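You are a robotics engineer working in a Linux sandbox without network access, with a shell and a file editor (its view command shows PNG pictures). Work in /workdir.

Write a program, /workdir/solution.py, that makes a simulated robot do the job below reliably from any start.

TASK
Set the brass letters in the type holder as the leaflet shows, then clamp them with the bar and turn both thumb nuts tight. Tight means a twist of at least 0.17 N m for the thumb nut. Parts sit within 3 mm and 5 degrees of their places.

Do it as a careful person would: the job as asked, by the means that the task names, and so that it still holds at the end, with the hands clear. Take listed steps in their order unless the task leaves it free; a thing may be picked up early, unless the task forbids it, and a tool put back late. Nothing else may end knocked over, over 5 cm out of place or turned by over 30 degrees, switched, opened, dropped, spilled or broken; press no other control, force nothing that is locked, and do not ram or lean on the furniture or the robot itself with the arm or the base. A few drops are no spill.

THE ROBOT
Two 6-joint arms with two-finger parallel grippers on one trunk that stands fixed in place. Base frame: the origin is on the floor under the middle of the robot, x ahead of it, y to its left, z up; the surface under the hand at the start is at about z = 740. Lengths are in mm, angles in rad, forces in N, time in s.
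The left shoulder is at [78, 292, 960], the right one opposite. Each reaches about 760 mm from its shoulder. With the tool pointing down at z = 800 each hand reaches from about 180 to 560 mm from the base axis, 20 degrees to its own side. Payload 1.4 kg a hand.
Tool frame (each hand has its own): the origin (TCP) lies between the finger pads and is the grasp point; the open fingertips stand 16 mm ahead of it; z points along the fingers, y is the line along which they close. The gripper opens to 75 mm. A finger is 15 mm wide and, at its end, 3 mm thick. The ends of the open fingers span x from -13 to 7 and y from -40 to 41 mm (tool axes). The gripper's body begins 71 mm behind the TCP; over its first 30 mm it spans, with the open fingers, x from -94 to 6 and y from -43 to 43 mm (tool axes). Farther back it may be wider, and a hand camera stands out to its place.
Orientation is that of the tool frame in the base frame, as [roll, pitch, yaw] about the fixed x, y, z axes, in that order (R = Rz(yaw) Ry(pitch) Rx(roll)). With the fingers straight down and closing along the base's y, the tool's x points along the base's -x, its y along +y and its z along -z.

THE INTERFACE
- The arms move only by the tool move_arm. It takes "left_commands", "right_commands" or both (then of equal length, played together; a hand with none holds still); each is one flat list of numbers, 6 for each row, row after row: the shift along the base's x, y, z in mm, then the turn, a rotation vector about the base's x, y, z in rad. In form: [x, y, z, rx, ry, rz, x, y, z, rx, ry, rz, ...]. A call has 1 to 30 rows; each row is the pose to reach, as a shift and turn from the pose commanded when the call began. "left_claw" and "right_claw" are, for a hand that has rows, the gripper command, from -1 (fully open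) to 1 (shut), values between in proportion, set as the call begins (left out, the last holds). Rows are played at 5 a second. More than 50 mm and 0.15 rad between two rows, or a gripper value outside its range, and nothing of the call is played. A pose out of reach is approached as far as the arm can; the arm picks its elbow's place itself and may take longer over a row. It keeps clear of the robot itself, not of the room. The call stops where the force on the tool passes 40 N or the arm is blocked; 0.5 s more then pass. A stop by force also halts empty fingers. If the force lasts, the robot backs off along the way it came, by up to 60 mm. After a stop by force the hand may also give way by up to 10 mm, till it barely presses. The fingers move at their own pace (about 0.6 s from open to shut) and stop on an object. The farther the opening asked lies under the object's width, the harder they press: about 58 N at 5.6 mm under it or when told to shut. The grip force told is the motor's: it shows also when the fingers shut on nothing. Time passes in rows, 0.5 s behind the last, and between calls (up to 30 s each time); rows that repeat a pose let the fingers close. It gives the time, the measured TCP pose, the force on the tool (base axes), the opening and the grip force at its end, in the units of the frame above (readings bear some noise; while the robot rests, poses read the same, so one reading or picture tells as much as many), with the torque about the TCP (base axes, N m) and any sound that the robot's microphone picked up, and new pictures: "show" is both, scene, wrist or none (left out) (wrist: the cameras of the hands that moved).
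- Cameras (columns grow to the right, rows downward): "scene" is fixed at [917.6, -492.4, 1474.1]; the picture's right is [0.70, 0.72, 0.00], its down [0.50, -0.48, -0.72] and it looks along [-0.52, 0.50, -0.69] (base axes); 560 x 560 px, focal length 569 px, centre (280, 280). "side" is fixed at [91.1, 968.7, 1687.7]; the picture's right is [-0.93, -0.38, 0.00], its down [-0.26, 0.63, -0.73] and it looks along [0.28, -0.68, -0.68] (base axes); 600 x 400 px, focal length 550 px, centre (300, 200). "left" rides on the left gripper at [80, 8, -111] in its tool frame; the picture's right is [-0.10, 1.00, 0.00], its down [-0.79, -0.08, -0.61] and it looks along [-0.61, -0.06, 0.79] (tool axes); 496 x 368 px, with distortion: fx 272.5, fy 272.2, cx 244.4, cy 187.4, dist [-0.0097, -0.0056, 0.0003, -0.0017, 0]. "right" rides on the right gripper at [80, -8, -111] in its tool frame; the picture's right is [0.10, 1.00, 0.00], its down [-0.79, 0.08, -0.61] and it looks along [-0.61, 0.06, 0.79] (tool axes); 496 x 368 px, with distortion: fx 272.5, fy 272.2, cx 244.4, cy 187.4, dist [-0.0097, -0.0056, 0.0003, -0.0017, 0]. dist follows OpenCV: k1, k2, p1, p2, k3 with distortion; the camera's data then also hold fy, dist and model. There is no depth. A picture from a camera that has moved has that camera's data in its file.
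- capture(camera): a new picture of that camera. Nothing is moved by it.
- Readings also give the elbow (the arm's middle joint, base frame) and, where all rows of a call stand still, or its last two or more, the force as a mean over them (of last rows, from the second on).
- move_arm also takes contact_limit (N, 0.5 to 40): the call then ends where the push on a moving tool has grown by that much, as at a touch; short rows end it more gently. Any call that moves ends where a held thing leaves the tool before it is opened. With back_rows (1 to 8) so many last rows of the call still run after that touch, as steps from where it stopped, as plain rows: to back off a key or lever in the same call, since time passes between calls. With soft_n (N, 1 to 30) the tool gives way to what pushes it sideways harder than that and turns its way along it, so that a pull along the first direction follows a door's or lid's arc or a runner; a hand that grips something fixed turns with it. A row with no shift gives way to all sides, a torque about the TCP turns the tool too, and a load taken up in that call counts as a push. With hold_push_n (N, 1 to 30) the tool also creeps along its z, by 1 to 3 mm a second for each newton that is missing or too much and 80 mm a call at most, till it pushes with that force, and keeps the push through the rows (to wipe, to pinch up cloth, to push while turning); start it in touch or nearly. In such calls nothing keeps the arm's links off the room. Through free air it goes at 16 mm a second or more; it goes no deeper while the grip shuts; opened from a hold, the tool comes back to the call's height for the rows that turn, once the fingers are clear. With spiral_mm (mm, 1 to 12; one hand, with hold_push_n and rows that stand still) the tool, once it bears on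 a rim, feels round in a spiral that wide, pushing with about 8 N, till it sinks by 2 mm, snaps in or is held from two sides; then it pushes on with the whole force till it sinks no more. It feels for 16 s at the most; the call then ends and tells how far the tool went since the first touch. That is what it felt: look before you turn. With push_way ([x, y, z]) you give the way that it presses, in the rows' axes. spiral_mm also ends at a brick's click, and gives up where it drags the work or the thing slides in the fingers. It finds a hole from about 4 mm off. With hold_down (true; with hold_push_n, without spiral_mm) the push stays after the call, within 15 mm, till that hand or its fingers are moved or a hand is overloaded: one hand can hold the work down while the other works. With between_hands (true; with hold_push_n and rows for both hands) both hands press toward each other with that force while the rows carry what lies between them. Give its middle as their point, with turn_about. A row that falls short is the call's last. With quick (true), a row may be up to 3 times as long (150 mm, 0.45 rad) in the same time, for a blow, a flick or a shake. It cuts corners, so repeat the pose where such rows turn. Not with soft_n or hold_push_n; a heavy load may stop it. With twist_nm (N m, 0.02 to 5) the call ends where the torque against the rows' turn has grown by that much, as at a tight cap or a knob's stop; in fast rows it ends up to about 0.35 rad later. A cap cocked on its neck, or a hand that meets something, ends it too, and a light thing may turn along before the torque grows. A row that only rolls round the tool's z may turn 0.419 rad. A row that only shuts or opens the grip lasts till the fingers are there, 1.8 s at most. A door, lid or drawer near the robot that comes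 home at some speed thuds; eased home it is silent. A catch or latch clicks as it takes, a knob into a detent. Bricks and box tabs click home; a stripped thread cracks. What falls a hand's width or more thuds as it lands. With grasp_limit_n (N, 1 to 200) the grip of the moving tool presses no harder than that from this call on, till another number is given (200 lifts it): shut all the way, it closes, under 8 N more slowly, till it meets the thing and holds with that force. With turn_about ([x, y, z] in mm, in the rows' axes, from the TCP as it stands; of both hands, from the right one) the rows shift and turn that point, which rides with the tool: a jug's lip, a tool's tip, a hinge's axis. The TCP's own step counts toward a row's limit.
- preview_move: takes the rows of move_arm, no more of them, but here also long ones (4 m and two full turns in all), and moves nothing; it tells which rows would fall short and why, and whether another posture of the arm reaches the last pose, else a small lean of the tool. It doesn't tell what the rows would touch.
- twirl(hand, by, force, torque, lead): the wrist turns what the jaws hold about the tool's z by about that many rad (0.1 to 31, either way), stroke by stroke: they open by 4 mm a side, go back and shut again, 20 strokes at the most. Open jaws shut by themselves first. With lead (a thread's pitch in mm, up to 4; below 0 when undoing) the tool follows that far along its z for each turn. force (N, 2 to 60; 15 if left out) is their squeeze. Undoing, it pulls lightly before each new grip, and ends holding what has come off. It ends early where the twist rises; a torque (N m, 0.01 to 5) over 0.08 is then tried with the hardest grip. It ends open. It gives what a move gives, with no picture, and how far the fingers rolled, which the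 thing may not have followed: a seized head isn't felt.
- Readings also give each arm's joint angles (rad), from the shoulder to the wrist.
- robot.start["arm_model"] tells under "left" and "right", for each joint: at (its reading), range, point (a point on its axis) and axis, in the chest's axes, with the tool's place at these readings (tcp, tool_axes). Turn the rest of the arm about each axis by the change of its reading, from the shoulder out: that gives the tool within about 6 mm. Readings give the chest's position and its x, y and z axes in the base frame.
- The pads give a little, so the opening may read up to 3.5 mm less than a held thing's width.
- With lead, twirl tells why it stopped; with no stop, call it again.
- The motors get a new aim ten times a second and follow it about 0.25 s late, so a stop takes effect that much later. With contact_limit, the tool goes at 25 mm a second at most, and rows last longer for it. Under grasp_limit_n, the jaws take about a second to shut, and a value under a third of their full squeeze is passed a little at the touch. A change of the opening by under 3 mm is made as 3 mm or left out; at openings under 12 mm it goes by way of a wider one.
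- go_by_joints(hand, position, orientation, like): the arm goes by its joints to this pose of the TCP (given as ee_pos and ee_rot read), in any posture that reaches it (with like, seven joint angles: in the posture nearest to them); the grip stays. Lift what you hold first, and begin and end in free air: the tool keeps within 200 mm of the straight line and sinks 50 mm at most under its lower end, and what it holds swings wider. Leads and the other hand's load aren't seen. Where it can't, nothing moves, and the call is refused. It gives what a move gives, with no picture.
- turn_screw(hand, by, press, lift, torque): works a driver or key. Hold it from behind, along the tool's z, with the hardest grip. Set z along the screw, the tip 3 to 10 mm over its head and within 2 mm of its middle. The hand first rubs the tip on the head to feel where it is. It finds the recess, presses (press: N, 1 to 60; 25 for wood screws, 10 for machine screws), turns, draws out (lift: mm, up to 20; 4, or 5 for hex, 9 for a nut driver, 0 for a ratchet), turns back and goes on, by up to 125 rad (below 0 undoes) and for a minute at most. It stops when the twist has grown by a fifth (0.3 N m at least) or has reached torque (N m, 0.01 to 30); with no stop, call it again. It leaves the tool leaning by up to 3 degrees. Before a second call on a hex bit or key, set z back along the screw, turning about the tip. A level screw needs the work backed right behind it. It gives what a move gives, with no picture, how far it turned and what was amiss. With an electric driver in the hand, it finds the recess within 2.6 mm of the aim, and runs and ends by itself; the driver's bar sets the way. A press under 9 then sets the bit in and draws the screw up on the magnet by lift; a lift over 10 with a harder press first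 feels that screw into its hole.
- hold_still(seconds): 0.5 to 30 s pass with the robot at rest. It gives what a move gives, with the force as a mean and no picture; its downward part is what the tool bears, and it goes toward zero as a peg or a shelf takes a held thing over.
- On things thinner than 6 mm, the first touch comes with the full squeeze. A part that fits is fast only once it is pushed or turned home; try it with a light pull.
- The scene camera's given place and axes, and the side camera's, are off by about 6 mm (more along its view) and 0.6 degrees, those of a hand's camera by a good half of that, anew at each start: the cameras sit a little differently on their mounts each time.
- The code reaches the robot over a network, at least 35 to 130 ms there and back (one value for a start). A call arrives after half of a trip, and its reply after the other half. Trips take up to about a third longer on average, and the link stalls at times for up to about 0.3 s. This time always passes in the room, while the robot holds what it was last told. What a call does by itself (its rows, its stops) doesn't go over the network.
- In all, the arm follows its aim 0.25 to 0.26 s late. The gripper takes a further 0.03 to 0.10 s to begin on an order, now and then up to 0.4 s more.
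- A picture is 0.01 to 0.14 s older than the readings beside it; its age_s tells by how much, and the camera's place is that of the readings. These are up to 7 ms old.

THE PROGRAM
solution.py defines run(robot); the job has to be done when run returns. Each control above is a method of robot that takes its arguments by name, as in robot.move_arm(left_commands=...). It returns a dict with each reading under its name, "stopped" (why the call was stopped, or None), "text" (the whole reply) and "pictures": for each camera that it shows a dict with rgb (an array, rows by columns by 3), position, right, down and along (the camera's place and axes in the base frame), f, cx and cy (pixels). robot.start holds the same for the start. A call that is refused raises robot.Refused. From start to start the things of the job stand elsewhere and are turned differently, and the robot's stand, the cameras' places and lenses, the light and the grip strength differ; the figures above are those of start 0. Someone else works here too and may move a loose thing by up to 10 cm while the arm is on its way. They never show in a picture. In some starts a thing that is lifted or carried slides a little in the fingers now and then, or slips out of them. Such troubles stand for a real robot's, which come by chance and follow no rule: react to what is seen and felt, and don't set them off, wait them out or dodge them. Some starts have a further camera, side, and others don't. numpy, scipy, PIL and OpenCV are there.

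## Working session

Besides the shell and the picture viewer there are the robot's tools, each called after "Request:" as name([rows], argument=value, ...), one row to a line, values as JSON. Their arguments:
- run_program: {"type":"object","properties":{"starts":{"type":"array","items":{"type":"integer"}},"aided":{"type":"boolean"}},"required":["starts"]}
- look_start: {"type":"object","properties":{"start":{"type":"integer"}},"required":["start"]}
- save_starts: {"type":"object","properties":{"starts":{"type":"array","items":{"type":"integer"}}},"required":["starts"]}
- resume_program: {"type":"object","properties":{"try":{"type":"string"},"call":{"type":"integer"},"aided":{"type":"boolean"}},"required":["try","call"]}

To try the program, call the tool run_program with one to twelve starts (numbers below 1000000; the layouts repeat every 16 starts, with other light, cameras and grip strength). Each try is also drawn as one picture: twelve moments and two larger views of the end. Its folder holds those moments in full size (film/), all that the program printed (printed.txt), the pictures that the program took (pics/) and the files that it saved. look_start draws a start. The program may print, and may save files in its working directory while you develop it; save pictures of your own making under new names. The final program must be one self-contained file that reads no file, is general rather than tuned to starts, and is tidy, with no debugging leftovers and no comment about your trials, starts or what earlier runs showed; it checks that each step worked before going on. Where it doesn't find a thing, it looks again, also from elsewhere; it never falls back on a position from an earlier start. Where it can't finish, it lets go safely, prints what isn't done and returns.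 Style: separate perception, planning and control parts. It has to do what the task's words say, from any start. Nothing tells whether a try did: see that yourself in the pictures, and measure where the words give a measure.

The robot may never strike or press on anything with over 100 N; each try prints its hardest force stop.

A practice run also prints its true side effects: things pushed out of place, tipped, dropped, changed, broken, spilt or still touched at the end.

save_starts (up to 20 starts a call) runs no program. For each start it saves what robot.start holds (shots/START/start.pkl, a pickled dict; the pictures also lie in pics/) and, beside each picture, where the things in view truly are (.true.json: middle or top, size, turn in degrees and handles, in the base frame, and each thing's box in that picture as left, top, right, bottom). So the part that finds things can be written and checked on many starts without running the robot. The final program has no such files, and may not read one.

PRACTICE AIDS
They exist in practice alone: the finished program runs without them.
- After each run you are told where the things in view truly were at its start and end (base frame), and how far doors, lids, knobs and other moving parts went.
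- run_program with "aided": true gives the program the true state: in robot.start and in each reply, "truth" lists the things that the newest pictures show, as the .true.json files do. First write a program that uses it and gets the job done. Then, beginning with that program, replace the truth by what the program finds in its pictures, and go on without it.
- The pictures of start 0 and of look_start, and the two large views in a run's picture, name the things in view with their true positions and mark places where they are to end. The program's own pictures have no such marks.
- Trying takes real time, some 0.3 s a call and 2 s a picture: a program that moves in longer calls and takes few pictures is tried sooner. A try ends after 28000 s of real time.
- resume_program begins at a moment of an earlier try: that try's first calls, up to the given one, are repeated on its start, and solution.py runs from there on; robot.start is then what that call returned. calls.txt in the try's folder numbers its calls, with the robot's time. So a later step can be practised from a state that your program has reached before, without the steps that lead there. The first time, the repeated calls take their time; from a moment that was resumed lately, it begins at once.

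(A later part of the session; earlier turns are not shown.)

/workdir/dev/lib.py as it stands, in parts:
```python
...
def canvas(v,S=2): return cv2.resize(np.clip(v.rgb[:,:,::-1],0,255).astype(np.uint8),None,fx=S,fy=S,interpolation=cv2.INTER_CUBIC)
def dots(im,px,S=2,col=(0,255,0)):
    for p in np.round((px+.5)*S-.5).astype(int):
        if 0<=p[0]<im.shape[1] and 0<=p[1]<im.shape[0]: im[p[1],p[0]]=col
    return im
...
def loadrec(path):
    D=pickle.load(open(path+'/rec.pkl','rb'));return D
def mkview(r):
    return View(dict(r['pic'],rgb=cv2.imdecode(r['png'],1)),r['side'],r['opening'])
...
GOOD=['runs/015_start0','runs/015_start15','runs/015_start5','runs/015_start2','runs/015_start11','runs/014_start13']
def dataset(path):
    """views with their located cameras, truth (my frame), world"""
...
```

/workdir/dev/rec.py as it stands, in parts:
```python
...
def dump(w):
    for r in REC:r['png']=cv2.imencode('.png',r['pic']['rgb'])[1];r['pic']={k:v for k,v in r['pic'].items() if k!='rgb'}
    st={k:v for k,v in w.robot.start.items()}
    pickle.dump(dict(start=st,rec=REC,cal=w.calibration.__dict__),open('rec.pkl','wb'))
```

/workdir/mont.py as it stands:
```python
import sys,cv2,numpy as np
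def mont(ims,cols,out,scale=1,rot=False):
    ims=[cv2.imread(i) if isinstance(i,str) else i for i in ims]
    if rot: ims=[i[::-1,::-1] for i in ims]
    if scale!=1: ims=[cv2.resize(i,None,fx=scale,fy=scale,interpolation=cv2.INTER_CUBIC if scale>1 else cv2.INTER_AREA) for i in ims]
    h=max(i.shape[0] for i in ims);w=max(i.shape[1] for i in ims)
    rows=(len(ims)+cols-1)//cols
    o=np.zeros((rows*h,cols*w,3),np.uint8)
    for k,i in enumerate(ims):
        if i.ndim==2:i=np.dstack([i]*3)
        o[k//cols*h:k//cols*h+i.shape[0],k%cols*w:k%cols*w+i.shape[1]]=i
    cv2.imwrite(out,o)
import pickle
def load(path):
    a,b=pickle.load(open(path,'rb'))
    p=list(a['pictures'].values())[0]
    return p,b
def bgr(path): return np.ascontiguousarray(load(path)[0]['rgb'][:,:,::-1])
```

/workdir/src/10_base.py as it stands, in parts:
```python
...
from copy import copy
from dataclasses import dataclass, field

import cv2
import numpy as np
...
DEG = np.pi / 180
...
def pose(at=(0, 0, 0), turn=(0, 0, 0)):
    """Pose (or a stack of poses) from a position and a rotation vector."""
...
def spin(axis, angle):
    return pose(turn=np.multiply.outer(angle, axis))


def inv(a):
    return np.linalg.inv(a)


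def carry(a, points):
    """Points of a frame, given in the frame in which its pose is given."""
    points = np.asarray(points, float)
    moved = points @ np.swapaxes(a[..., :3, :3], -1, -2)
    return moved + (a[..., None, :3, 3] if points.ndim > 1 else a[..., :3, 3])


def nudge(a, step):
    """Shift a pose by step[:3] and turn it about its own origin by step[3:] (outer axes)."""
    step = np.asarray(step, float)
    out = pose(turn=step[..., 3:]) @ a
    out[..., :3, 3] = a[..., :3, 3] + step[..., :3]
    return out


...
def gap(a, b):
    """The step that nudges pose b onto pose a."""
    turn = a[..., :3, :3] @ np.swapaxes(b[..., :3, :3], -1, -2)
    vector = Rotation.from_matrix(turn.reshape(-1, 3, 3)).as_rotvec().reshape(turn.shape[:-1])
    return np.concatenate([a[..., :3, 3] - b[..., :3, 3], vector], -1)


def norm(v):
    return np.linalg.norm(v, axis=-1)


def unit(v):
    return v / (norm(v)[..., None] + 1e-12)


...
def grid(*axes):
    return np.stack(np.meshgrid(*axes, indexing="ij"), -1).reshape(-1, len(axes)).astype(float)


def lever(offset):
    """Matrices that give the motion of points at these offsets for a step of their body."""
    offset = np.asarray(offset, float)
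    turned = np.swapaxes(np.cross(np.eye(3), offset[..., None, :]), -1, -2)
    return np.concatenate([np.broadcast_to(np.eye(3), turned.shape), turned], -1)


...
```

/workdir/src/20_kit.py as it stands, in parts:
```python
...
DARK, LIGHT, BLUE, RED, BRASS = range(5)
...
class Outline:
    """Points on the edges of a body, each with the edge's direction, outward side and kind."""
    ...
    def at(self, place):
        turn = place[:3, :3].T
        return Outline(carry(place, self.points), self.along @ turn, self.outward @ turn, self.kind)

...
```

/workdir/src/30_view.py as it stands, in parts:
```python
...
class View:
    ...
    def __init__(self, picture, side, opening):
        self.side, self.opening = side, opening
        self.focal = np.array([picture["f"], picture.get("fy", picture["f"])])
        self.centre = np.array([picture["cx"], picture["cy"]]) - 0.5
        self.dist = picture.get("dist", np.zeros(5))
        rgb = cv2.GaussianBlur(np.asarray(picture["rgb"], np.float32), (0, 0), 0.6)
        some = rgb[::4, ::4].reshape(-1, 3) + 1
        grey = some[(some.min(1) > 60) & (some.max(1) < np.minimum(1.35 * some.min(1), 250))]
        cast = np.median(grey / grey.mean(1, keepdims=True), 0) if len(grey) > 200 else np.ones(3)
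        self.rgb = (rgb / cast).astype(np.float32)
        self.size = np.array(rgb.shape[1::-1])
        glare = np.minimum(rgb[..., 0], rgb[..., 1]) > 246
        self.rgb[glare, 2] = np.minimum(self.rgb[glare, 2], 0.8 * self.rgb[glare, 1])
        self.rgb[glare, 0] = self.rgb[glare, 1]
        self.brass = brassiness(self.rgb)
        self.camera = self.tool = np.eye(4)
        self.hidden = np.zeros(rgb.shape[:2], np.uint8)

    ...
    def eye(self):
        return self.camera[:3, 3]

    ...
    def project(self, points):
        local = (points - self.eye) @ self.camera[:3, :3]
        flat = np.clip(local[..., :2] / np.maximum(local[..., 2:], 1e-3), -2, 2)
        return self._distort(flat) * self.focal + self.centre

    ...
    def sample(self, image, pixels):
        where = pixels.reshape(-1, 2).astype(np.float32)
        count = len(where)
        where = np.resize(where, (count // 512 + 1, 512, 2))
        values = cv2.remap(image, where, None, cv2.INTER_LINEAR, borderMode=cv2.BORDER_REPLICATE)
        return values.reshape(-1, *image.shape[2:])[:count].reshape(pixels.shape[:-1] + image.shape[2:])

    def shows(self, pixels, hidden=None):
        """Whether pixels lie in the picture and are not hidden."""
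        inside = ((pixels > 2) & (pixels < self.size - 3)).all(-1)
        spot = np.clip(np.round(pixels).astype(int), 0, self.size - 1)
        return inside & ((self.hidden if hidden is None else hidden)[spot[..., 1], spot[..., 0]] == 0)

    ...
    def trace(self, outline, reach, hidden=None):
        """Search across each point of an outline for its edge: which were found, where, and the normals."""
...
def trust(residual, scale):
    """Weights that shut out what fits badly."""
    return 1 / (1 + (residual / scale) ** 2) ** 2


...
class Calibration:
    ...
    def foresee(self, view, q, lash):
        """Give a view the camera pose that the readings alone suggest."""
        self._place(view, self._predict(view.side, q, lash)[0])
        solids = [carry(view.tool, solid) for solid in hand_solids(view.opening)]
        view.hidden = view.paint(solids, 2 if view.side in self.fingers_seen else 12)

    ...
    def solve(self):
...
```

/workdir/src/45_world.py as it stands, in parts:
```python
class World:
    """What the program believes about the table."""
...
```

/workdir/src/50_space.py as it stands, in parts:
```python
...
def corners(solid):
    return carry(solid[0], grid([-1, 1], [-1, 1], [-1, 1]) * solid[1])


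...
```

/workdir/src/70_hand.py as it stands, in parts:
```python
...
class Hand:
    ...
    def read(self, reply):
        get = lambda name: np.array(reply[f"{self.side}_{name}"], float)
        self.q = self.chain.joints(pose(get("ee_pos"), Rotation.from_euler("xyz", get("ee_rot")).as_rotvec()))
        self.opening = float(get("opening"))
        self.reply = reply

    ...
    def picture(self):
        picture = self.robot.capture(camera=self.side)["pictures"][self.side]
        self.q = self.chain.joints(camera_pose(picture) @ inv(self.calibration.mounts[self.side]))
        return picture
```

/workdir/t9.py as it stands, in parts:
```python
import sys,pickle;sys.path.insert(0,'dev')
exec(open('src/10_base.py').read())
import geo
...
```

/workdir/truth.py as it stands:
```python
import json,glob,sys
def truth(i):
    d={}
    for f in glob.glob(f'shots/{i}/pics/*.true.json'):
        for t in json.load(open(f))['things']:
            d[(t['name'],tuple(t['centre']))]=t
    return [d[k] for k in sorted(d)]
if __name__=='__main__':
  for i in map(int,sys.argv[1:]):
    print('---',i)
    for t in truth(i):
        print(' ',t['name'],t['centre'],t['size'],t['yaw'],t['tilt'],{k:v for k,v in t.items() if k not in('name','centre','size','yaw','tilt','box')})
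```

View /workdir/pics/m.png

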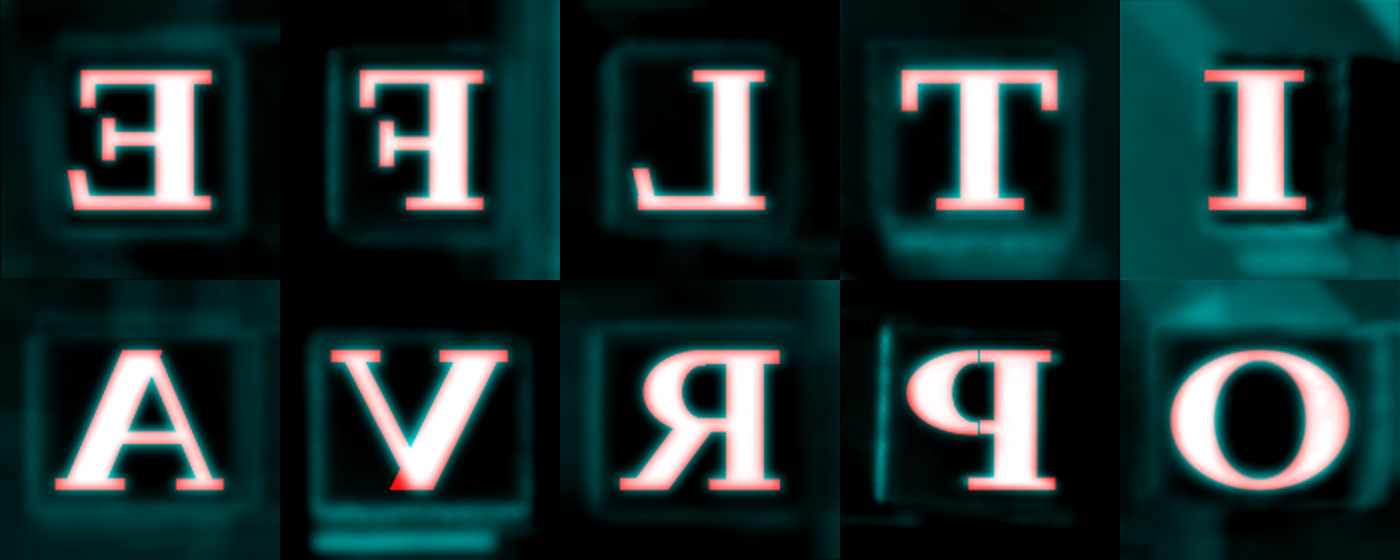

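```bash
cd /workdir && python - <<'E'
s=open('src/10_base.py').read()
s=s.replace("from dataclasses import dataclass, field\n","from dataclasses import dataclass, field\nfrom functools import lru_cache\n")
open('src/10_base.py','w').write(s)
E
cat > src/25_shape.py <<'E'
# A block's frame lies under the middle of its foot; x points to the glyph's top, z to its face.
WIDTHS = dict(A=21.0, E=18.0, F=17.0, I=13.0, L=17.0, O=21.0, P=19.0, R=20.0, T=19.0, V=22.0)
FOOT_DEPTH, FOOT_HEIGHT, BODY_DEPTH, BODY_HEIGHT, TYPE_HEIGHT = 22.0, 9.0, 18.0, 29.5, 31.0
NUT_RADIUS, NUT_HEIGHT, NUT_BORE = 12.0, 10.0, 2.8
BAR_HALF, BAR_HEIGHT, BAR_BORE = (10.5, 130.0), 8.0, 3.6

# The glyphs as they stand on the blocks, mirrored: strokes (left, right, bottom, top, slant) ...
STROKES = dict(
    A=[(-7.8, -3.7, -7, 7, 6), (6.1, 7.7, -7, 7, -6), (-8.5, -1.5, -7, -5.8, 0), (3.6, 8.4, -7, -5.8, 0),
       (-2.5, 4.5, -2.4, -1.1, 0)],
    E=[(1.5, 5.4, -7, 7, 0), (-5.8, 7.1, 5.6, 7, 0), (-6.5, 7.1, -7, -5.6, 0), (-3, 1.6, -0.6, 0.8, 0),
       (-3.8, -2.5, -2.1, 2.2, 0), (-5.9, -4.5, 3.3, 7, 0), (-6.6, -4.8, -7, -3, -0.7)],
    F=[(0.7, 4.5, -7, 7, 0), (-6.2, 6.2, 5.6, 7, 0), (-1.6, 6.2, -7, -5.7, 0), (-3.2, 1.4, -1.1, 0.3, 0),
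       (-4.3, -2.8, -2.7, 1.9, 0), (-6.2, -4.7, 3.3, 7, 0)],
    I=[(-2.3, 2.3, -7, 7, 0), (-4.7, 4.7, 5.8, 7, 0), (-4.7, 4.7, -7, -5.8, 0)],
    L=[(1.4, 5, -7, 7, 0), (-0.6, 6.6, 5.8, 7, 0), (-6, 6.6, -7, -5.6, 0), (-5.7, -4.1, -7, -2.9, -0.9)],
    O=[],
    P=[(1.3, 5.6, -7, 7, 0), (-0.6, 7.4, 5.7, 7, 0), (-1.3, 7.4, -7, -5.7, 0), (-0.6, 2.9, -1.4, 0, 0)],
    R=[(2.6, 6.4, -7, 7, 0), (0, 8, 5.6, 7, 0), (0.9, 8, -7, -5.8, 0), (-7.3, -3.2, -7, -0.7, 4.7),
       (-8, -4, -7, -5.8, 0), (0, 3, -1.2, 0.2, 0)],
    T=[(-2, 2, -7, 7, 0), (-7.8, 7.8, 5.6, 7, 0), (-4.4, 4.4, -7, -5.8, 0), (-7.8, -6.2, 3, 7, 0), (6.2, 7.8, 3, 7, 0)],
    V=[(-0.9, 1.1, -7, 7, -7), (-1.5, 2.9, -3.8, 7, 5.4), (-0.9, 1.3, -7, -3.8, 1.6), (-8.9, -3.9, 5.8, 7, 0),
       (1.9, 8.9, 5.8, 7, 0)])
# ... and bowls (middle, outer radii, inner radii, right end).
BOWLS = dict(O=((0, 0), (8.9, 7), (4.6, 5.8), 9), P=((-0.6, 2.8), (6.9, 4.2), (2.3, 2.9), 0),
             R=((0.3, 2.8), (5.9, 4.2), (2, 2.7), 0.6))


def ink(kind, points):
    """Whether points of a part's face are bright."""
    if kind == "nut":
        return norm(points) > NUT_BORE
    u, v = -points[:, 1], points[:, 0]
    bright = np.zeros(len(points), bool)
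    for left, right, bottom, top, slant in STROKES[kind]:
        across = u - slant * (v - bottom) / (top - bottom)
        bright |= (across > left) & (across < right) & (v > bottom) & (v < top)
    if kind in BOWLS:
        middle, outer, inner, end = BOWLS[kind]
        offset = np.c_[u, v] - middle
        bright |= (norm(offset / outer) < 1) & (norm(offset / inner) > 1) & (u < end)
    return bright


@lru_cache(maxsize=None)
def face_print(kind, cell, blur):
    """Points on a grid over a part's face, and their brightness in a picture with this blur."""
    fine = np.arange(-140, 141) / 10
    drawn = ink(kind, grid(fine, fine)).reshape(len(fine), -1).astype(np.float32)
    half = (7.0, 7.0) if kind == "nut" else (BODY_DEPTH / 2 - 0.7, WIDTHS[kind] / 2 - 0.7)
    xs, ys = (np.arange(-int(h / cell), int(h / cell) + 1) * cell for h in half)
    points = grid(xs, ys, [NUT_HEIGHT if kind == "nut" else TYPE_HEIGHT])
    shade = map_coordinates(cv2.GaussianBlur(drawn, (0, 0), 10 * blur), points[:, :2].T * 10 + 140, order=1)
    return points, shade.reshape(len(xs), len(ys))


class Shape:
    """A prism: a counter-clockwise profile in a frame's x-y plane, drawn out along its z."""

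    def __init__(self, profile, frame, low, high, boxes, convex=False):
        self.boxes = [(np.array(a, float), np.array(b, float)) for a, b in boxes]
        ring = np.c_[profile, np.zeros(len(profile))]
        ahead, before = np.roll(ring, -1, 0), np.roll(ring, 1, 0)
        rows = []
        for point, following, previous in zip(ring, ahead, before):
            normal, last = np.cross(unit(following - point), Z), np.cross(unit(point - previous), Z)
            edges = [(point + z * Z, following + z * Z, normal, s * Z) for z, s in ((low, -1), (high, 1))]
            if np.cross(last, normal)[2] > 0:
                edges.append((point + low * Z, point + high * Z, last, normal))
            for a, b, first, second in edges:
                count = max(1, int(norm(b - a) / 2))
                rows += [[a + t * (b - a), unit(b - a), first, second] for t in (np.arange(count) + 0.7) / (count + 0.4)]
        self.points, self.along, self.first, self.second = np.moveaxis(np.array(rows) @ frame[:3, :3].T, 1, 0)
        self.corners = carry(frame, np.vstack([ring + low * Z, ring + high * Z]))
        self.pieces = [self.corners] if convex else [grid(*zip(a, b)) for a, b in self.boxes]
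        self.middle = (self.corners.min(0) + self.corners.max(0)) / 2


def block_shape(width):
    foot, body, y = FOOT_DEPTH / 2, BODY_DEPTH / 2, width / 2
    half = [(foot, 0), (foot, FOOT_HEIGHT), (body, FOOT_HEIGHT), (body, BODY_HEIGHT)]
    boxes = [((-foot, -y, 0), (foot, y, FOOT_HEIGHT)), ((-body, -y, 0), (body, y, BODY_HEIGHT))]
    return Shape(half + [(-x, z) for x, z in half[::-1]], spin(X, np.pi / 2), -y, y, boxes)


def round_shape(radius, height):
    angles = np.arange(20) * np.pi / 10
    spans = [(radius * np.cos(a), radius * np.sin(a)) for a in np.array([22, 45, 68]) * DEG]
    boxes = [((-x, -y, 0), (x, y, height)) for x, y in np.multiply(spans, 1.07)]
    return Shape(radius * np.c_[np.cos(angles), np.sin(angles)], np.eye(4), 0, height, boxes, convex=True)


SHAPES = {letter: block_shape(width) for letter, width in WIDTHS.items()}
SHAPES["nut"] = round_shape(NUT_RADIUS, NUT_HEIGHT)
SHAPES["lump"] = round_shape(19.0, 26.0)  # brass that is not yet known for what it is
SHAPES["bar"] = Shape(np.multiply([(1, -1), (1, 1), (-1, 1), (-1, -1)], BAR_HALF), np.eye(4), 0, BAR_HEIGHT,
                      [((-BAR_HALF[0], -BAR_HALF[1], 0), (*BAR_HALF, BAR_HEIGHT))])


E
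cat > src/35_fit.py <<'E'
# ======================================================================================
# Perception: reading and fitting single parts
# ======================================================================================


def pieces_of(kind, place):
    return [carry(place, piece) for piece in SHAPES[kind].pieces]


def face_on(view, place):
    """The cosine under which a view sees a part's face, and the blur (mm) of its picture."""
    sight = view.eye - carry(place, 25 * Z)
    cosine = unit(sight) @ place[:3, 2]
    return cosine, max(0.4, round(1.05 * norm(sight) / view.focal[0] / max(cosine, 0.2) ** 0.5, 1))


def read_face(view, place, reach, kinds, turns, hidden=None):
    """Search the plane of a face for glyphs. Gives for each kind its best likeness and pose, the best first."""
    cell, blur = 0.75, face_on(view, place)[1]
    span = np.arange(-int((reach + 11) / cell), int((reach + 11) / cell) + 1) * cell
    plane = grid(span, span, [NUT_HEIGHT if "nut" in kinds else TYPE_HEIGHT])
    best = {kind: (-1.0, kind, place) for kind in kinds}
    for frame in place @ spin(Z, np.asarray(turns, float)):
        pixels = view.project(carry(frame, plane))
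        patch = view.sample(view.shine, pixels).reshape(len(span), -1)
        unseen = (~view.shows(pixels, hidden)).reshape(patch.shape).astype(np.float32)
        blocked = cv2.blur(unseen, (19, 19)) > 0.1
        for kind in kinds:
            shade = face_print(kind, cell, blur)[1]
            score = cv2.matchTemplate(patch, shade, cv2.TM_CCOEFF_NORMED)
            i, j = np.array(shade.shape) // 2
            score[blocked[i:-i, j:-j] | (np.hypot(span[i:-i, None], span[j:-j]) > reach)] = -1
            row, column = np.unravel_index(np.argmax(score), score.shape)
            if score[row, column] > best[kind][0]:
                best[kind] = float(score[row, column]), kind, frame @ pose((span[row + i], span[column + j], 0))
    return sorted(best.values(), key=lambda entry: -entry[0])


def silhouette(view, kind, place):
    """The edges along which a part stands out from its background."""
    shape = SHAPES[kind]
    sight = unit(carry(inv(place), view.eye) - shape.points)
    first, second = (sight * shape.first).sum(1), (sight * shape.second).sum(1)
    keep = first * second < 0
    if kind in WIDTHS:  # a block's face is dark, and brass behind brass shows no edge
        keep &= (shape.points[:, 2] < BODY_HEIGHT - 0.01) | (sight[:, 2] < 0)
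    outward = unit(shape.first * abs(second)[:, None] + shape.second * abs(first)[:, None])
    if kind in WIDTHS:
        for low, high in shape.boxes:
            reach = np.sort((np.array([low, high])[:, None] - shape.points - 0.5 * outward) / (sight + 1e-9), 0)
            keep &= reach[0].max(1) > reach[1].min(1)
    return Outline(shape.points, shape.along, outward, np.full(len(keep), BRASS))[keep].at(place)


@dataclass
class Fit:
    """A part's pose in a view, with how well its face and its outline agree there (NaN: not seen)."""

    kind: str
    pose: np.ndarray
    face: float
    outline: float
    edges: int


def fit_part(view, kind, place, spread, hidden=None, blocked=None, reaches=(4, 3, 2, 2, 2), face=True):
    """Refine a part's pose from its face and outline.

    spread: columns are the steps (about the part's middle) by which the pose may be off.
    hidden: pixels that cannot show the face; blocked: those that cannot show the outline.
    """
    middle = pose(SHAPES[kind].middle)
    start, z = place @ middle, np.zeros(spread.shape[1])
    likeness = np.nan
    for reach in reaches:
        centre = carry(place, SHAPES[kind].middle)
        outline = silhouette(view, kind, place)
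        expected = view.shows(view.project(outline.points), blocked).sum()
        good, found, normal = view.trace(outline, reach, blocked)
        misfit, slope = view.misfit(outline.points[good], found[good], normal[good])
        rows = np.einsum("ni,nij->nj", slope, lever(outline.points[good] - centre))
        residual, weight = misfit, trust(misfit, max(1.0, reach / 1.5)) / 1.2 ** 2
        cosine, blur = face_on(view, place)
        if face and cosine > 0.22:
            local, shade = face_print(kind, 0.75, blur)
            points = carry(place, local)
            pixels = view.project(points)
            seen = view.shows(pixels, hidden)
            if seen.mean() > 0.6:
                points, pixels, shade = points[seen], pixels[seen], shade.ravel()[seen]
                values = view.sample(view.shine, pixels)
                likeness = float(np.corrcoef(shade, values + 1e-4 * shade)[0, 1])
                gradient = np.stack([view.sample(view.shine, pixels + d) - view.sample(view.shine, pixels - d)
                                     for d in np.eye(2) / 2], -1)
                moves = np.einsum("ni,nij->nj", (gradient[:, None] @ view.slope(points))[:, 0], lever(points - centre))
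                basis = np.linalg.qr(np.c_[shade, np.ones(len(shade)), shade[:, None] * local[seen, :2]])[0]
                rest, moves = values - basis @ (basis.T @ values), moves - basis @ (basis.T @ moves)
                noise = rest.std() + 1e-3
                rows, residual = np.vstack([rows, moves]), np.r_[residual, rest]
                weight = np.r_[weight, trust(rest, 4 * noise) * (0.25 / blur / noise) ** 2]
        rows = rows @ spread
        z = z - np.linalg.solve(rows.T @ (rows * weight[:, None]) + np.eye(len(z)), rows.T @ (weight * residual) + z)
        place = nudge(start, spread @ z) @ inv(middle)
    share = trust(misfit, 1.5).sum() / expected if expected > 10 else np.nan
    return Fit(kind, place, likeness, share, expected)


E
python - <<'E'
s=open('/workdir/src/30_view.py').read()
s=s.replace("""        self.size = np.array(rgb.shape[1::-1])
""","""        self.shine = self.rgb[..., 0] + self.rgb[..., 1] - 0.6 * self.rgb[..., 2]
        self.size = np.array(rgb.shape[1::-1])
""")
open('/workdir/src/30_view.py','w').write(s)
E
cat > mkds.py <<'E'
exec(open('dev/lib.py').read())
for path in GOOD:
    w,V,T=dataset(path)
    pickle.dump(dict(x=w.calibration.x,T=T,views=[(v.camera,v.tool,v.support,v.tag) for v in V]),open(path+'/ds.pkl','wb'))
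E
python mkds.py; cat >> dev/lib.py <<'E'
def quickset(path):
    D=loadrec(path);S=pickle.load(open(path+'/ds.pkl','rb'));w=World(D['start']);w.calibration.__dict__.update({k:v for k,v in D['cal'].items() if k!='chains'});V=[]
    for r,(c,t,n,tag) in zip(D['rec'],S['views']):
        v=mkview(r);w.calibration.foresee(v,r['q'],r['lash']);v.camera,v.tool,v.support,v.tag=c,t,n,tag;V.append(v)
    return w,V,S['T']
def crop(v,p,draws=(),S=3,R=40):
    im=canvas(v,S)
    for px,col in draws:dots(im,px,S,col)
    c=(v.project(p)+.5)*S-.5
    return np.ascontiguousarray(cv2.getRectSubPix(im,(2*R*S,2*R*S),tuple(map(float,np.round(c)+.5)))[::-1,::-1])
E
cat > f1.py <<'E'
exec(open('dev/lib.py').read())
ims=[];F=[]
for path in GOOD:
    w,V,T=quickset(path)
    for t in T:
        if t['tilt']:continue
        B=pose((*t['centre'][:2],t['foot']),t['yaw']*Z)
        for v in V:
            d=v.eye-carry(B,25*Z)
            if norm(d)<330 and unit(d)[2]>0.5 and v.shows(v.project(carry(B,SHAPES[t['letter']].corners))).all() and v.support>20:
                t0=time.time();r=read_face(v,B,6,list(WIDTHS),np.arange(0,360,7.5)*DEG);t1=time.time()
                f=fit_part(v,r[0][1],r[0][2],np.diag([6,6,6,.2,.2,.2]));t2=time.time()
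                g=fit_part(v,r[0][1],r[0][2],np.diag([6,6,.01,.001,.001,.2]))
                f2=fit_part(v,r[1][1],r[1][2],np.diag([6,6,.01,.001,.001,.2]))
                e=gap(f.pose,B);e2=gap(g.pose,B)
                F.append([norm(d),unit(d)[2],r[0][1]==t['letter'],r[0][0],r[0][0]-r[1][0],g.face,g.face-f2.face,f.face,f.outline,e[2],norm(e[3:5])/DEG,norm(e2[:2]),min(abs(e2[5]),np.pi-abs(e2[5]))/DEG,t1-t0,t2-t1])
                if r[0][1]!=t['letter'] or g.face<.75 or norm(e[3:5])>6*DEG:print(path,t['letter'],r[0][1],r[1][1],np.array(F[-1]))
                if norm(d)<180 and len(ims)<30 and len(F)%3==0:ims.append(crop(v,carry(B,15*Z),[(v.project(silhouette(v,f.kind,f.pose).points),(0,255,0))]))
F=np.array(F);print(len(F))
for lo,hi in((0,200),(200,270),(270,330)):
    S=F[(F[:,0]>lo)&(F[:,0]<hi)];print(len(S));print(np.nanpercentile(S,[2,10,50,90,98],axis=0))
mont(ims,6,'pics/m.png')
E
time python f1.py
```

```text
runs/015_start0 A I A [201.24   0.54   0.     0.68   0.02   0.61  -0.04   0.79   0.49  -5.1    5.81   2.37  13.03   0.18   0.01]
runs/015_start0 A I L [294.12   0.72   0.     0.84   0.     0.86   0.02   0.86   0.09  -0.61   5.04   3.39  24.15   0.13   0.01]
runs/015_start0 A I A [182.9    0.59   0.     0.72   0.06   0.73   0.05   0.74   0.24  -3.25   3.92   7.03  23.03   0.13   0.01]
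runs/015_start0 A I T [185.15   0.59   0.     0.81   0.07   0.72  -0.01   0.75   0.05  -3.01   3.33   4.55  23.03   0.13   0.01]
runs/015_start0 A I L [201.48   0.54   0.     0.71   0.05   0.47  -0.2    0.8    0.44  -3.77   7.61   2.03  20.48   0.13   0.01]
runs/015_start0 E I L [201.95   0.54   0.     0.8    0.11   0.78   0.01   0.63   0.51  -3.66   3.67   3.06   3.23   0.14   0.01]
runs/015_start0 R R I [270.33   0.88   1.     0.98   0.16   0.98   0.27   0.98   0.32  -3.85   6.51   0.69   0.07   0.17   0.01]
runs/015_start0 T L I [310.01   0.81   0.     0.93   0.02   0.94   0.07   0.94   0.61  -1.7    9.57   2.75   0.83   0.15   0.01]
runs/015_start15 E I E [305.35   0.84   0.     0.92   0.03   0.92   0.02   0.91   0.16  -3.39   4.92   3.25   0.42   0.14   0.01]
runs/015_start15 E I F [156.86   0.7    0.     0.86   0.1    0.86   0.05   0.87   0.69  -2.97   1.99   4.07   0.33   0.13   0.01]
runs/015_start15 E I L [215.61   0.52   0.     0.75   0.02   0.58  -0.12   0.67   0.54  -1.66   4.2    2.24   2.33   0.13   0.01]
runs/015_start15 L I L [158.08   0.75   0.     0.88   0.01   0.89  -0.     0.9    0.52  -4.28   2.08   3.87   0.57   0.13   0.01]
runs/015_start15 T L T [309.56   0.81   0.     0.93   0.     0.93  -0.     0.93   0.64  -2.56   9.53   3.15   0.66   0.11   0.01]
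runs/015_start5 A V A [289.75   0.74   0.     0.9    0.     0.91  -0.01   0.92   0.55  -8.28   1.29   0.54   0.2    0.11   0.01]
runs/015_start5 A V I [210.67   0.52   0.     0.72   0.01   0.7    0.07   0.87   0.4   -8.59   4.8    1.95   3.68   0.11   0.01]
runs/015_start5 A I A [158.59   0.69   0.     0.7    0.01   0.65  -0.07   0.56   0.22  -4.15   4.68   3.54  21.03   0.11   0.01]
runs/015_start5 A V A [199.37   0.55   0.     0.74   0.     0.76  -0.     0.87   0.36  -7.32   4.44   0.84   7.04   0.12   0.01]
runs/015_start5 E I L [246.92   0.52   0.     0.86   0.11   0.83   0.11   0.85   0.41  -2.99   3.96   5.49   6.31   0.12   0.01]
runs/015_start5 E I E [293.18   0.73   0.     0.88   0.03   0.77  -0.08   0.74   0.13  -1.53   3.3    4.12   0.3    0.12   0.01]
runs/015_start5 E I E [186.64   0.59   0.     0.82   0.     0.77  -0.06   0.72   0.29  -2.75   3.43   3.77   0.1    0.12   0.01]
runs/015_start5 E I L [171.41   0.65   0.     0.79   0.06   0.71  -0.04   0.81   0.44  -5.55   1.57   2.51   2.52   0.13   0.01]
runs/015_start5 E I F [160.03   0.8    0.     0.86   0.03   0.89   0.04   0.91   0.54  -5.27   1.99   3.43   0.43   0.13   0.01]
runs/015_start5 R P L [205.76   0.62   0.     0.57   0.03   0.57   0.04   0.56   0.25  -2.81  12.21   4.71  10.     0.13   0.01]
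runs/015_start5 R R I [209.48   0.53   1.     0.74   0.07   0.74   0.08   0.76   0.85  -2.94   0.9    0.41   1.38   0.13   0.01]
runs/015_start2 A I L [267.4    0.54   0.     0.78   0.     0.36  -0.36   0.3    0.2   -0.51   7.95   1.94  22.23   0.14   0.01]
runs/015_start2 E I F [195.2    0.56   0.     0.76   0.04   0.71  -0.02   0.68   0.06  -3.1    4.16   5.9    0.52   0.14   0.01]
runs/015_start2 E I F [168.56   0.65   0.     0.66   0.02   0.69   0.06   0.8    0.39  -7.43   1.44   5.97   3.2    0.14   0.01]
runs/015_start2 E L E [187.99   0.69   0.     0.68   0.05   0.75   0.04   0.78   0.44  -4.15   0.57   6.74   0.68   0.16   0.01]
runs/015_start2 E L I [299.59   0.62   0.     0.78   0.04   0.76   0.03   0.78   0.51   0.12   2.69   0.67   0.94   0.18   0.01]
runs/015_start2 E L E [214.36   0.51   0.     0.81   0.04   0.81   0.03   0.82   0.45   0.84   2.36   2.53   1.17   0.13   0.01]
runs/015_start2 E I T [164.12   0.67   0.     0.66   0.02   0.38  -0.22   0.43   0.12  -0.96   7.19   7.3   72.97   0.15   0.01]
runs/015_start2 E I E [292.2    0.64   0.     0.85   0.01   0.74  -0.11   0.85   0.43  -0.44   3.72   2.07   2.06   0.13   0.01]
runs/015_start2 E I T [299.04   0.62   0.     0.79   0.05   0.66  -0.08   0.79   0.58  -3.27   2.67   1.04   2.66   0.13   0.01]
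runs/015_start2 E I F [166.61   0.52   0.     0.76   0.05   0.75   0.09   0.82   0.49  -5.37   2.61   2.88   4.43   0.14   0.01]
runs/015_start2 E L E [167.59   0.53   0.     0.62   0.01   0.61   0.03   0.64   0.72  -1.85   0.56   4.21   0.25   0.15   0.01]
runs/015_start2 E I E [178.77   0.8    0.     0.89   0.01   0.89  -0.05   0.88   0.48  -5.39   2.06   4.39   0.23   0.15   0.01]
runs/015_start2 E I F [223.83   0.64   0.     0.85   0.08   0.83   0.07   0.74   0.41  -4.85   3.3    3.01   0.49   0.17   0.01]
runs/015_start2 O O I [299.07   0.86   1.     0.98   0.15   0.99   0.23   0.99   0.28  -4.46   6.07   2.54   0.39   0.15   0.01]
runs/015_start2 O T I [276.79   0.52   0.     0.72   0.     0.72   0.18   0.71   0.13   0.7    1.91   5.31   5.8    0.16   0.01]
runs/015_start2 R R L [213.87   0.67   1.     0.72   0.06   0.71   0.06   0.81   0.41  -7.91   1.86   2.52   0.67   0.16   0.01]
runs/015_start2 R L I [182.04   0.71   0.     0.66   0.04   0.67   0.05   0.67   0.    -0.93   3.72   2.05   2.55   0.13   0.01]
runs/015_start2 T L I [306.85   0.76   0.     0.92   0.02   0.94   0.2    0.93   0.33  -3.61   8.58   4.31   1.09   0.14   0.01]
runs/015_start2 T I L [189.09   0.58   0.     0.9    0.     0.91  -0.01   0.94   0.58  -0.81   5.87   0.92   1.34   0.14   0.01]
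runs/015_start11 A I F [191.73   0.57   0.     0.66   0.04   0.67   0.03   0.66   0.19   0.88   2.4    3.56  30.27   0.13   0.01]
runs/015_start11 E I E [298.77   0.85   0.     0.89   0.01   0.87  -0.02   0.89   0.69  -2.2    3.45   3.27   0.29   0.13   0.01]
runs/015_start11 E I F [214.47   0.59   0.     0.87   0.07   0.8    0.     0.82   0.43  -2.41   6.43   3.34   3.29   0.13   0.01]
runs/015_start11 E F L [183.06   0.83   0.     0.69   0.01   0.69  -0.01   0.72   0.36  -3.55   1.44   1.21   0.06   0.13   0.01]
runs/015_start11 E I E [158.74   0.69   0.     0.83   0.03   0.81  -0.01   0.86   0.54  -4.9    1.14   3.75   1.28   0.13   0.01]
runs/015_start11 E I F [210.81   0.6    0.     0.88   0.08   0.87   0.07   0.82   0.53  -2.75   3.5    4.05   0.64   0.13   0.01]
runs/015_start11 E I E [275.42   0.64   0.     0.86   0.01   0.74  -0.11   0.78   0.43  -2.73   4.3    2.69   0.22   0.13   0.01]
runs/015_start11 E I L [297.99   0.67   0.     0.86   0.08   0.83  -0.01   0.78   0.65  -1.99   4.25   3.18   1.93   0.13   0.01]
runs/015_start11 E I E [315.46   0.79   0.     0.9    0.01   0.92   0.03   0.83   0.56  -2.61   3.89   3.51   0.65   0.13   0.01]
runs/015_start11 E I T [200.61   0.54   0.     0.73   0.06   0.65  -0.03   0.65   0.5   -5.35   2.68   3.14   0.77   0.13   0.01]
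runs/015_start11 L I T [177.41   0.71   0.     0.81   0.09   0.72   0.     0.79   0.3   -2.36   3.39   1.69   1.23   0.13   0.01]
runs/015_start11 L I L [216.7    0.58   0.     0.91   0.     0.79  -0.12   0.91   0.31  -1.97   2.66   2.39   1.55   0.13   0.01]
runs/015_start11 O I O [238.08   0.53   0.     0.74   0.06   0.72   0.04   0.71   0.53  -1.09   5.72   5.82   0.01   0.13   0.01]
runs/015_start11 R R I [203.87   0.62   1.     0.71   0.05   0.71   0.14   0.79   0.68  -5.1    1.2    0.86   1.17   0.16   0.01]
runs/015_start11 R I R [266.12   0.67   0.     0.84   0.03   0.69  -0.1    0.76   0.43  -3.39   6.03   3.56   2.57   0.13   0.01]
runs/015_start11 T L T [310.56   0.81   0.     0.93   0.01   0.94   0.01   0.94   0.42  -2.42   9.21   2.9    0.62   0.16   0.01]
runs/015_start11 V I V [311.89   0.83   0.     0.92   0.02   0.84  -0.07   0.82   0.22  -0.87   4.19   2.75  30.18   0.15   0.01]
runs/014_start13 E L E [284.46   0.52   0.     0.7    0.03   0.69   0.03   0.69   0.68  -2.     2.02   1.01   1.15   0.13   0.01]
runs/014_start13 L L V [178.68   0.87   1.     0.48   0.06   0.48   0.06   0.48   0.    -1.19   3.33   3.35  50.98   0.13   0.01]
runs/014_start13 L I L [179.25   0.92   0.     0.56   0.05   0.57   0.07   0.57   0.    -0.14   2.3    5.91  14.61   0.13   0.01]
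runs/014_start13 R L I [255.11   0.99   0.     0.65   0.03   0.61   0.01   0.62   0.12   1.72   3.12   5.67  87.58   0.13   0.01]
runs/014_start13 V I V [311.85   0.83   0.     0.9    0.01   0.8   -0.1    0.72   0.22  -0.68   3.39   3.25  30.71   0.13   0.01]
369
149
[[148.03   0.56   0.     0.65   0.01   0.61  -0.05   0.57   0.01  -5.74   0.31   0.19   0.02   0.11   0.01]
 [155.87   0.59   0.     0.8    0.02   0.75   0.01   0.8    0.21  -4.22   0.49   0.56   0.08   0.12   0.01]
 [163.95   0.7    1.     0.95   0.06   0.96   0.07   0.97   0.46  -1.92   1.31   1.13   0.41   0.13   0.01]
 [191.83   0.86   1.     0.98   0.15   0.99   0.18   0.99   0.72  -0.93   2.5    4.21   1.7    0.16   0.01]
 [197.26   0.92   1.     0.99   0.19   0.99   0.22   0.99   0.82  -0.23   4.45   6.    23.32   0.17   0.01]]
112
[[201.59   0.51   0.     0.69   0.     0.58  -0.12   0.62   0.12  -7.85   0.21   0.18   0.01   0.11   0.01]
 [209.91   0.53   0.     0.78   0.02   0.73   0.02   0.79   0.31  -5.69   0.49   0.33   0.1    0.12   0.01]
 [247.72   0.8    1.     0.94   0.05   0.95   0.07   0.96   0.49  -2.62   1.88   1.01   0.59   0.13   0.01]
 [266.06   0.97   1.     0.97   0.15   0.98   0.2    0.98   0.75  -0.36   4.53   3.22   2.24   0.16   0.01]
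 [269.54   0.99   1.     0.98   0.2    0.99   0.29   0.98   0.83   1.61   7.35   5.63  18.84   0.18   0.01]]
108
[[270.28   0.62   0.     0.78   0.     0.72  -0.09   0.72   0.11  -7.58   0.47   0.22   0.01   0.11   0.01]
 [274.19   0.72   0.     0.87   0.01   0.84   0.01   0.85   0.23  -4.99   0.77   0.39   0.08   0.12   0.01]
 [293.07   0.83   1.     0.96   0.05   0.97   0.08   0.97   0.45  -2.7    1.9    0.98   0.52   0.13   0.01]
 [315.53   0.93   1.     0.98   0.16   0.99   0.23   0.98   0.71  -0.44   5.04   3.16   1.2    0.16   0.01]
 [326.9    0.95   1.     0.98   0.18   0.99   0.3    0.99   0.85   0.6    9.12   4.29  21.58   0.18   0.01]]
real	1m6.708s
user	1m6.186s
sys	0m0.398s
```

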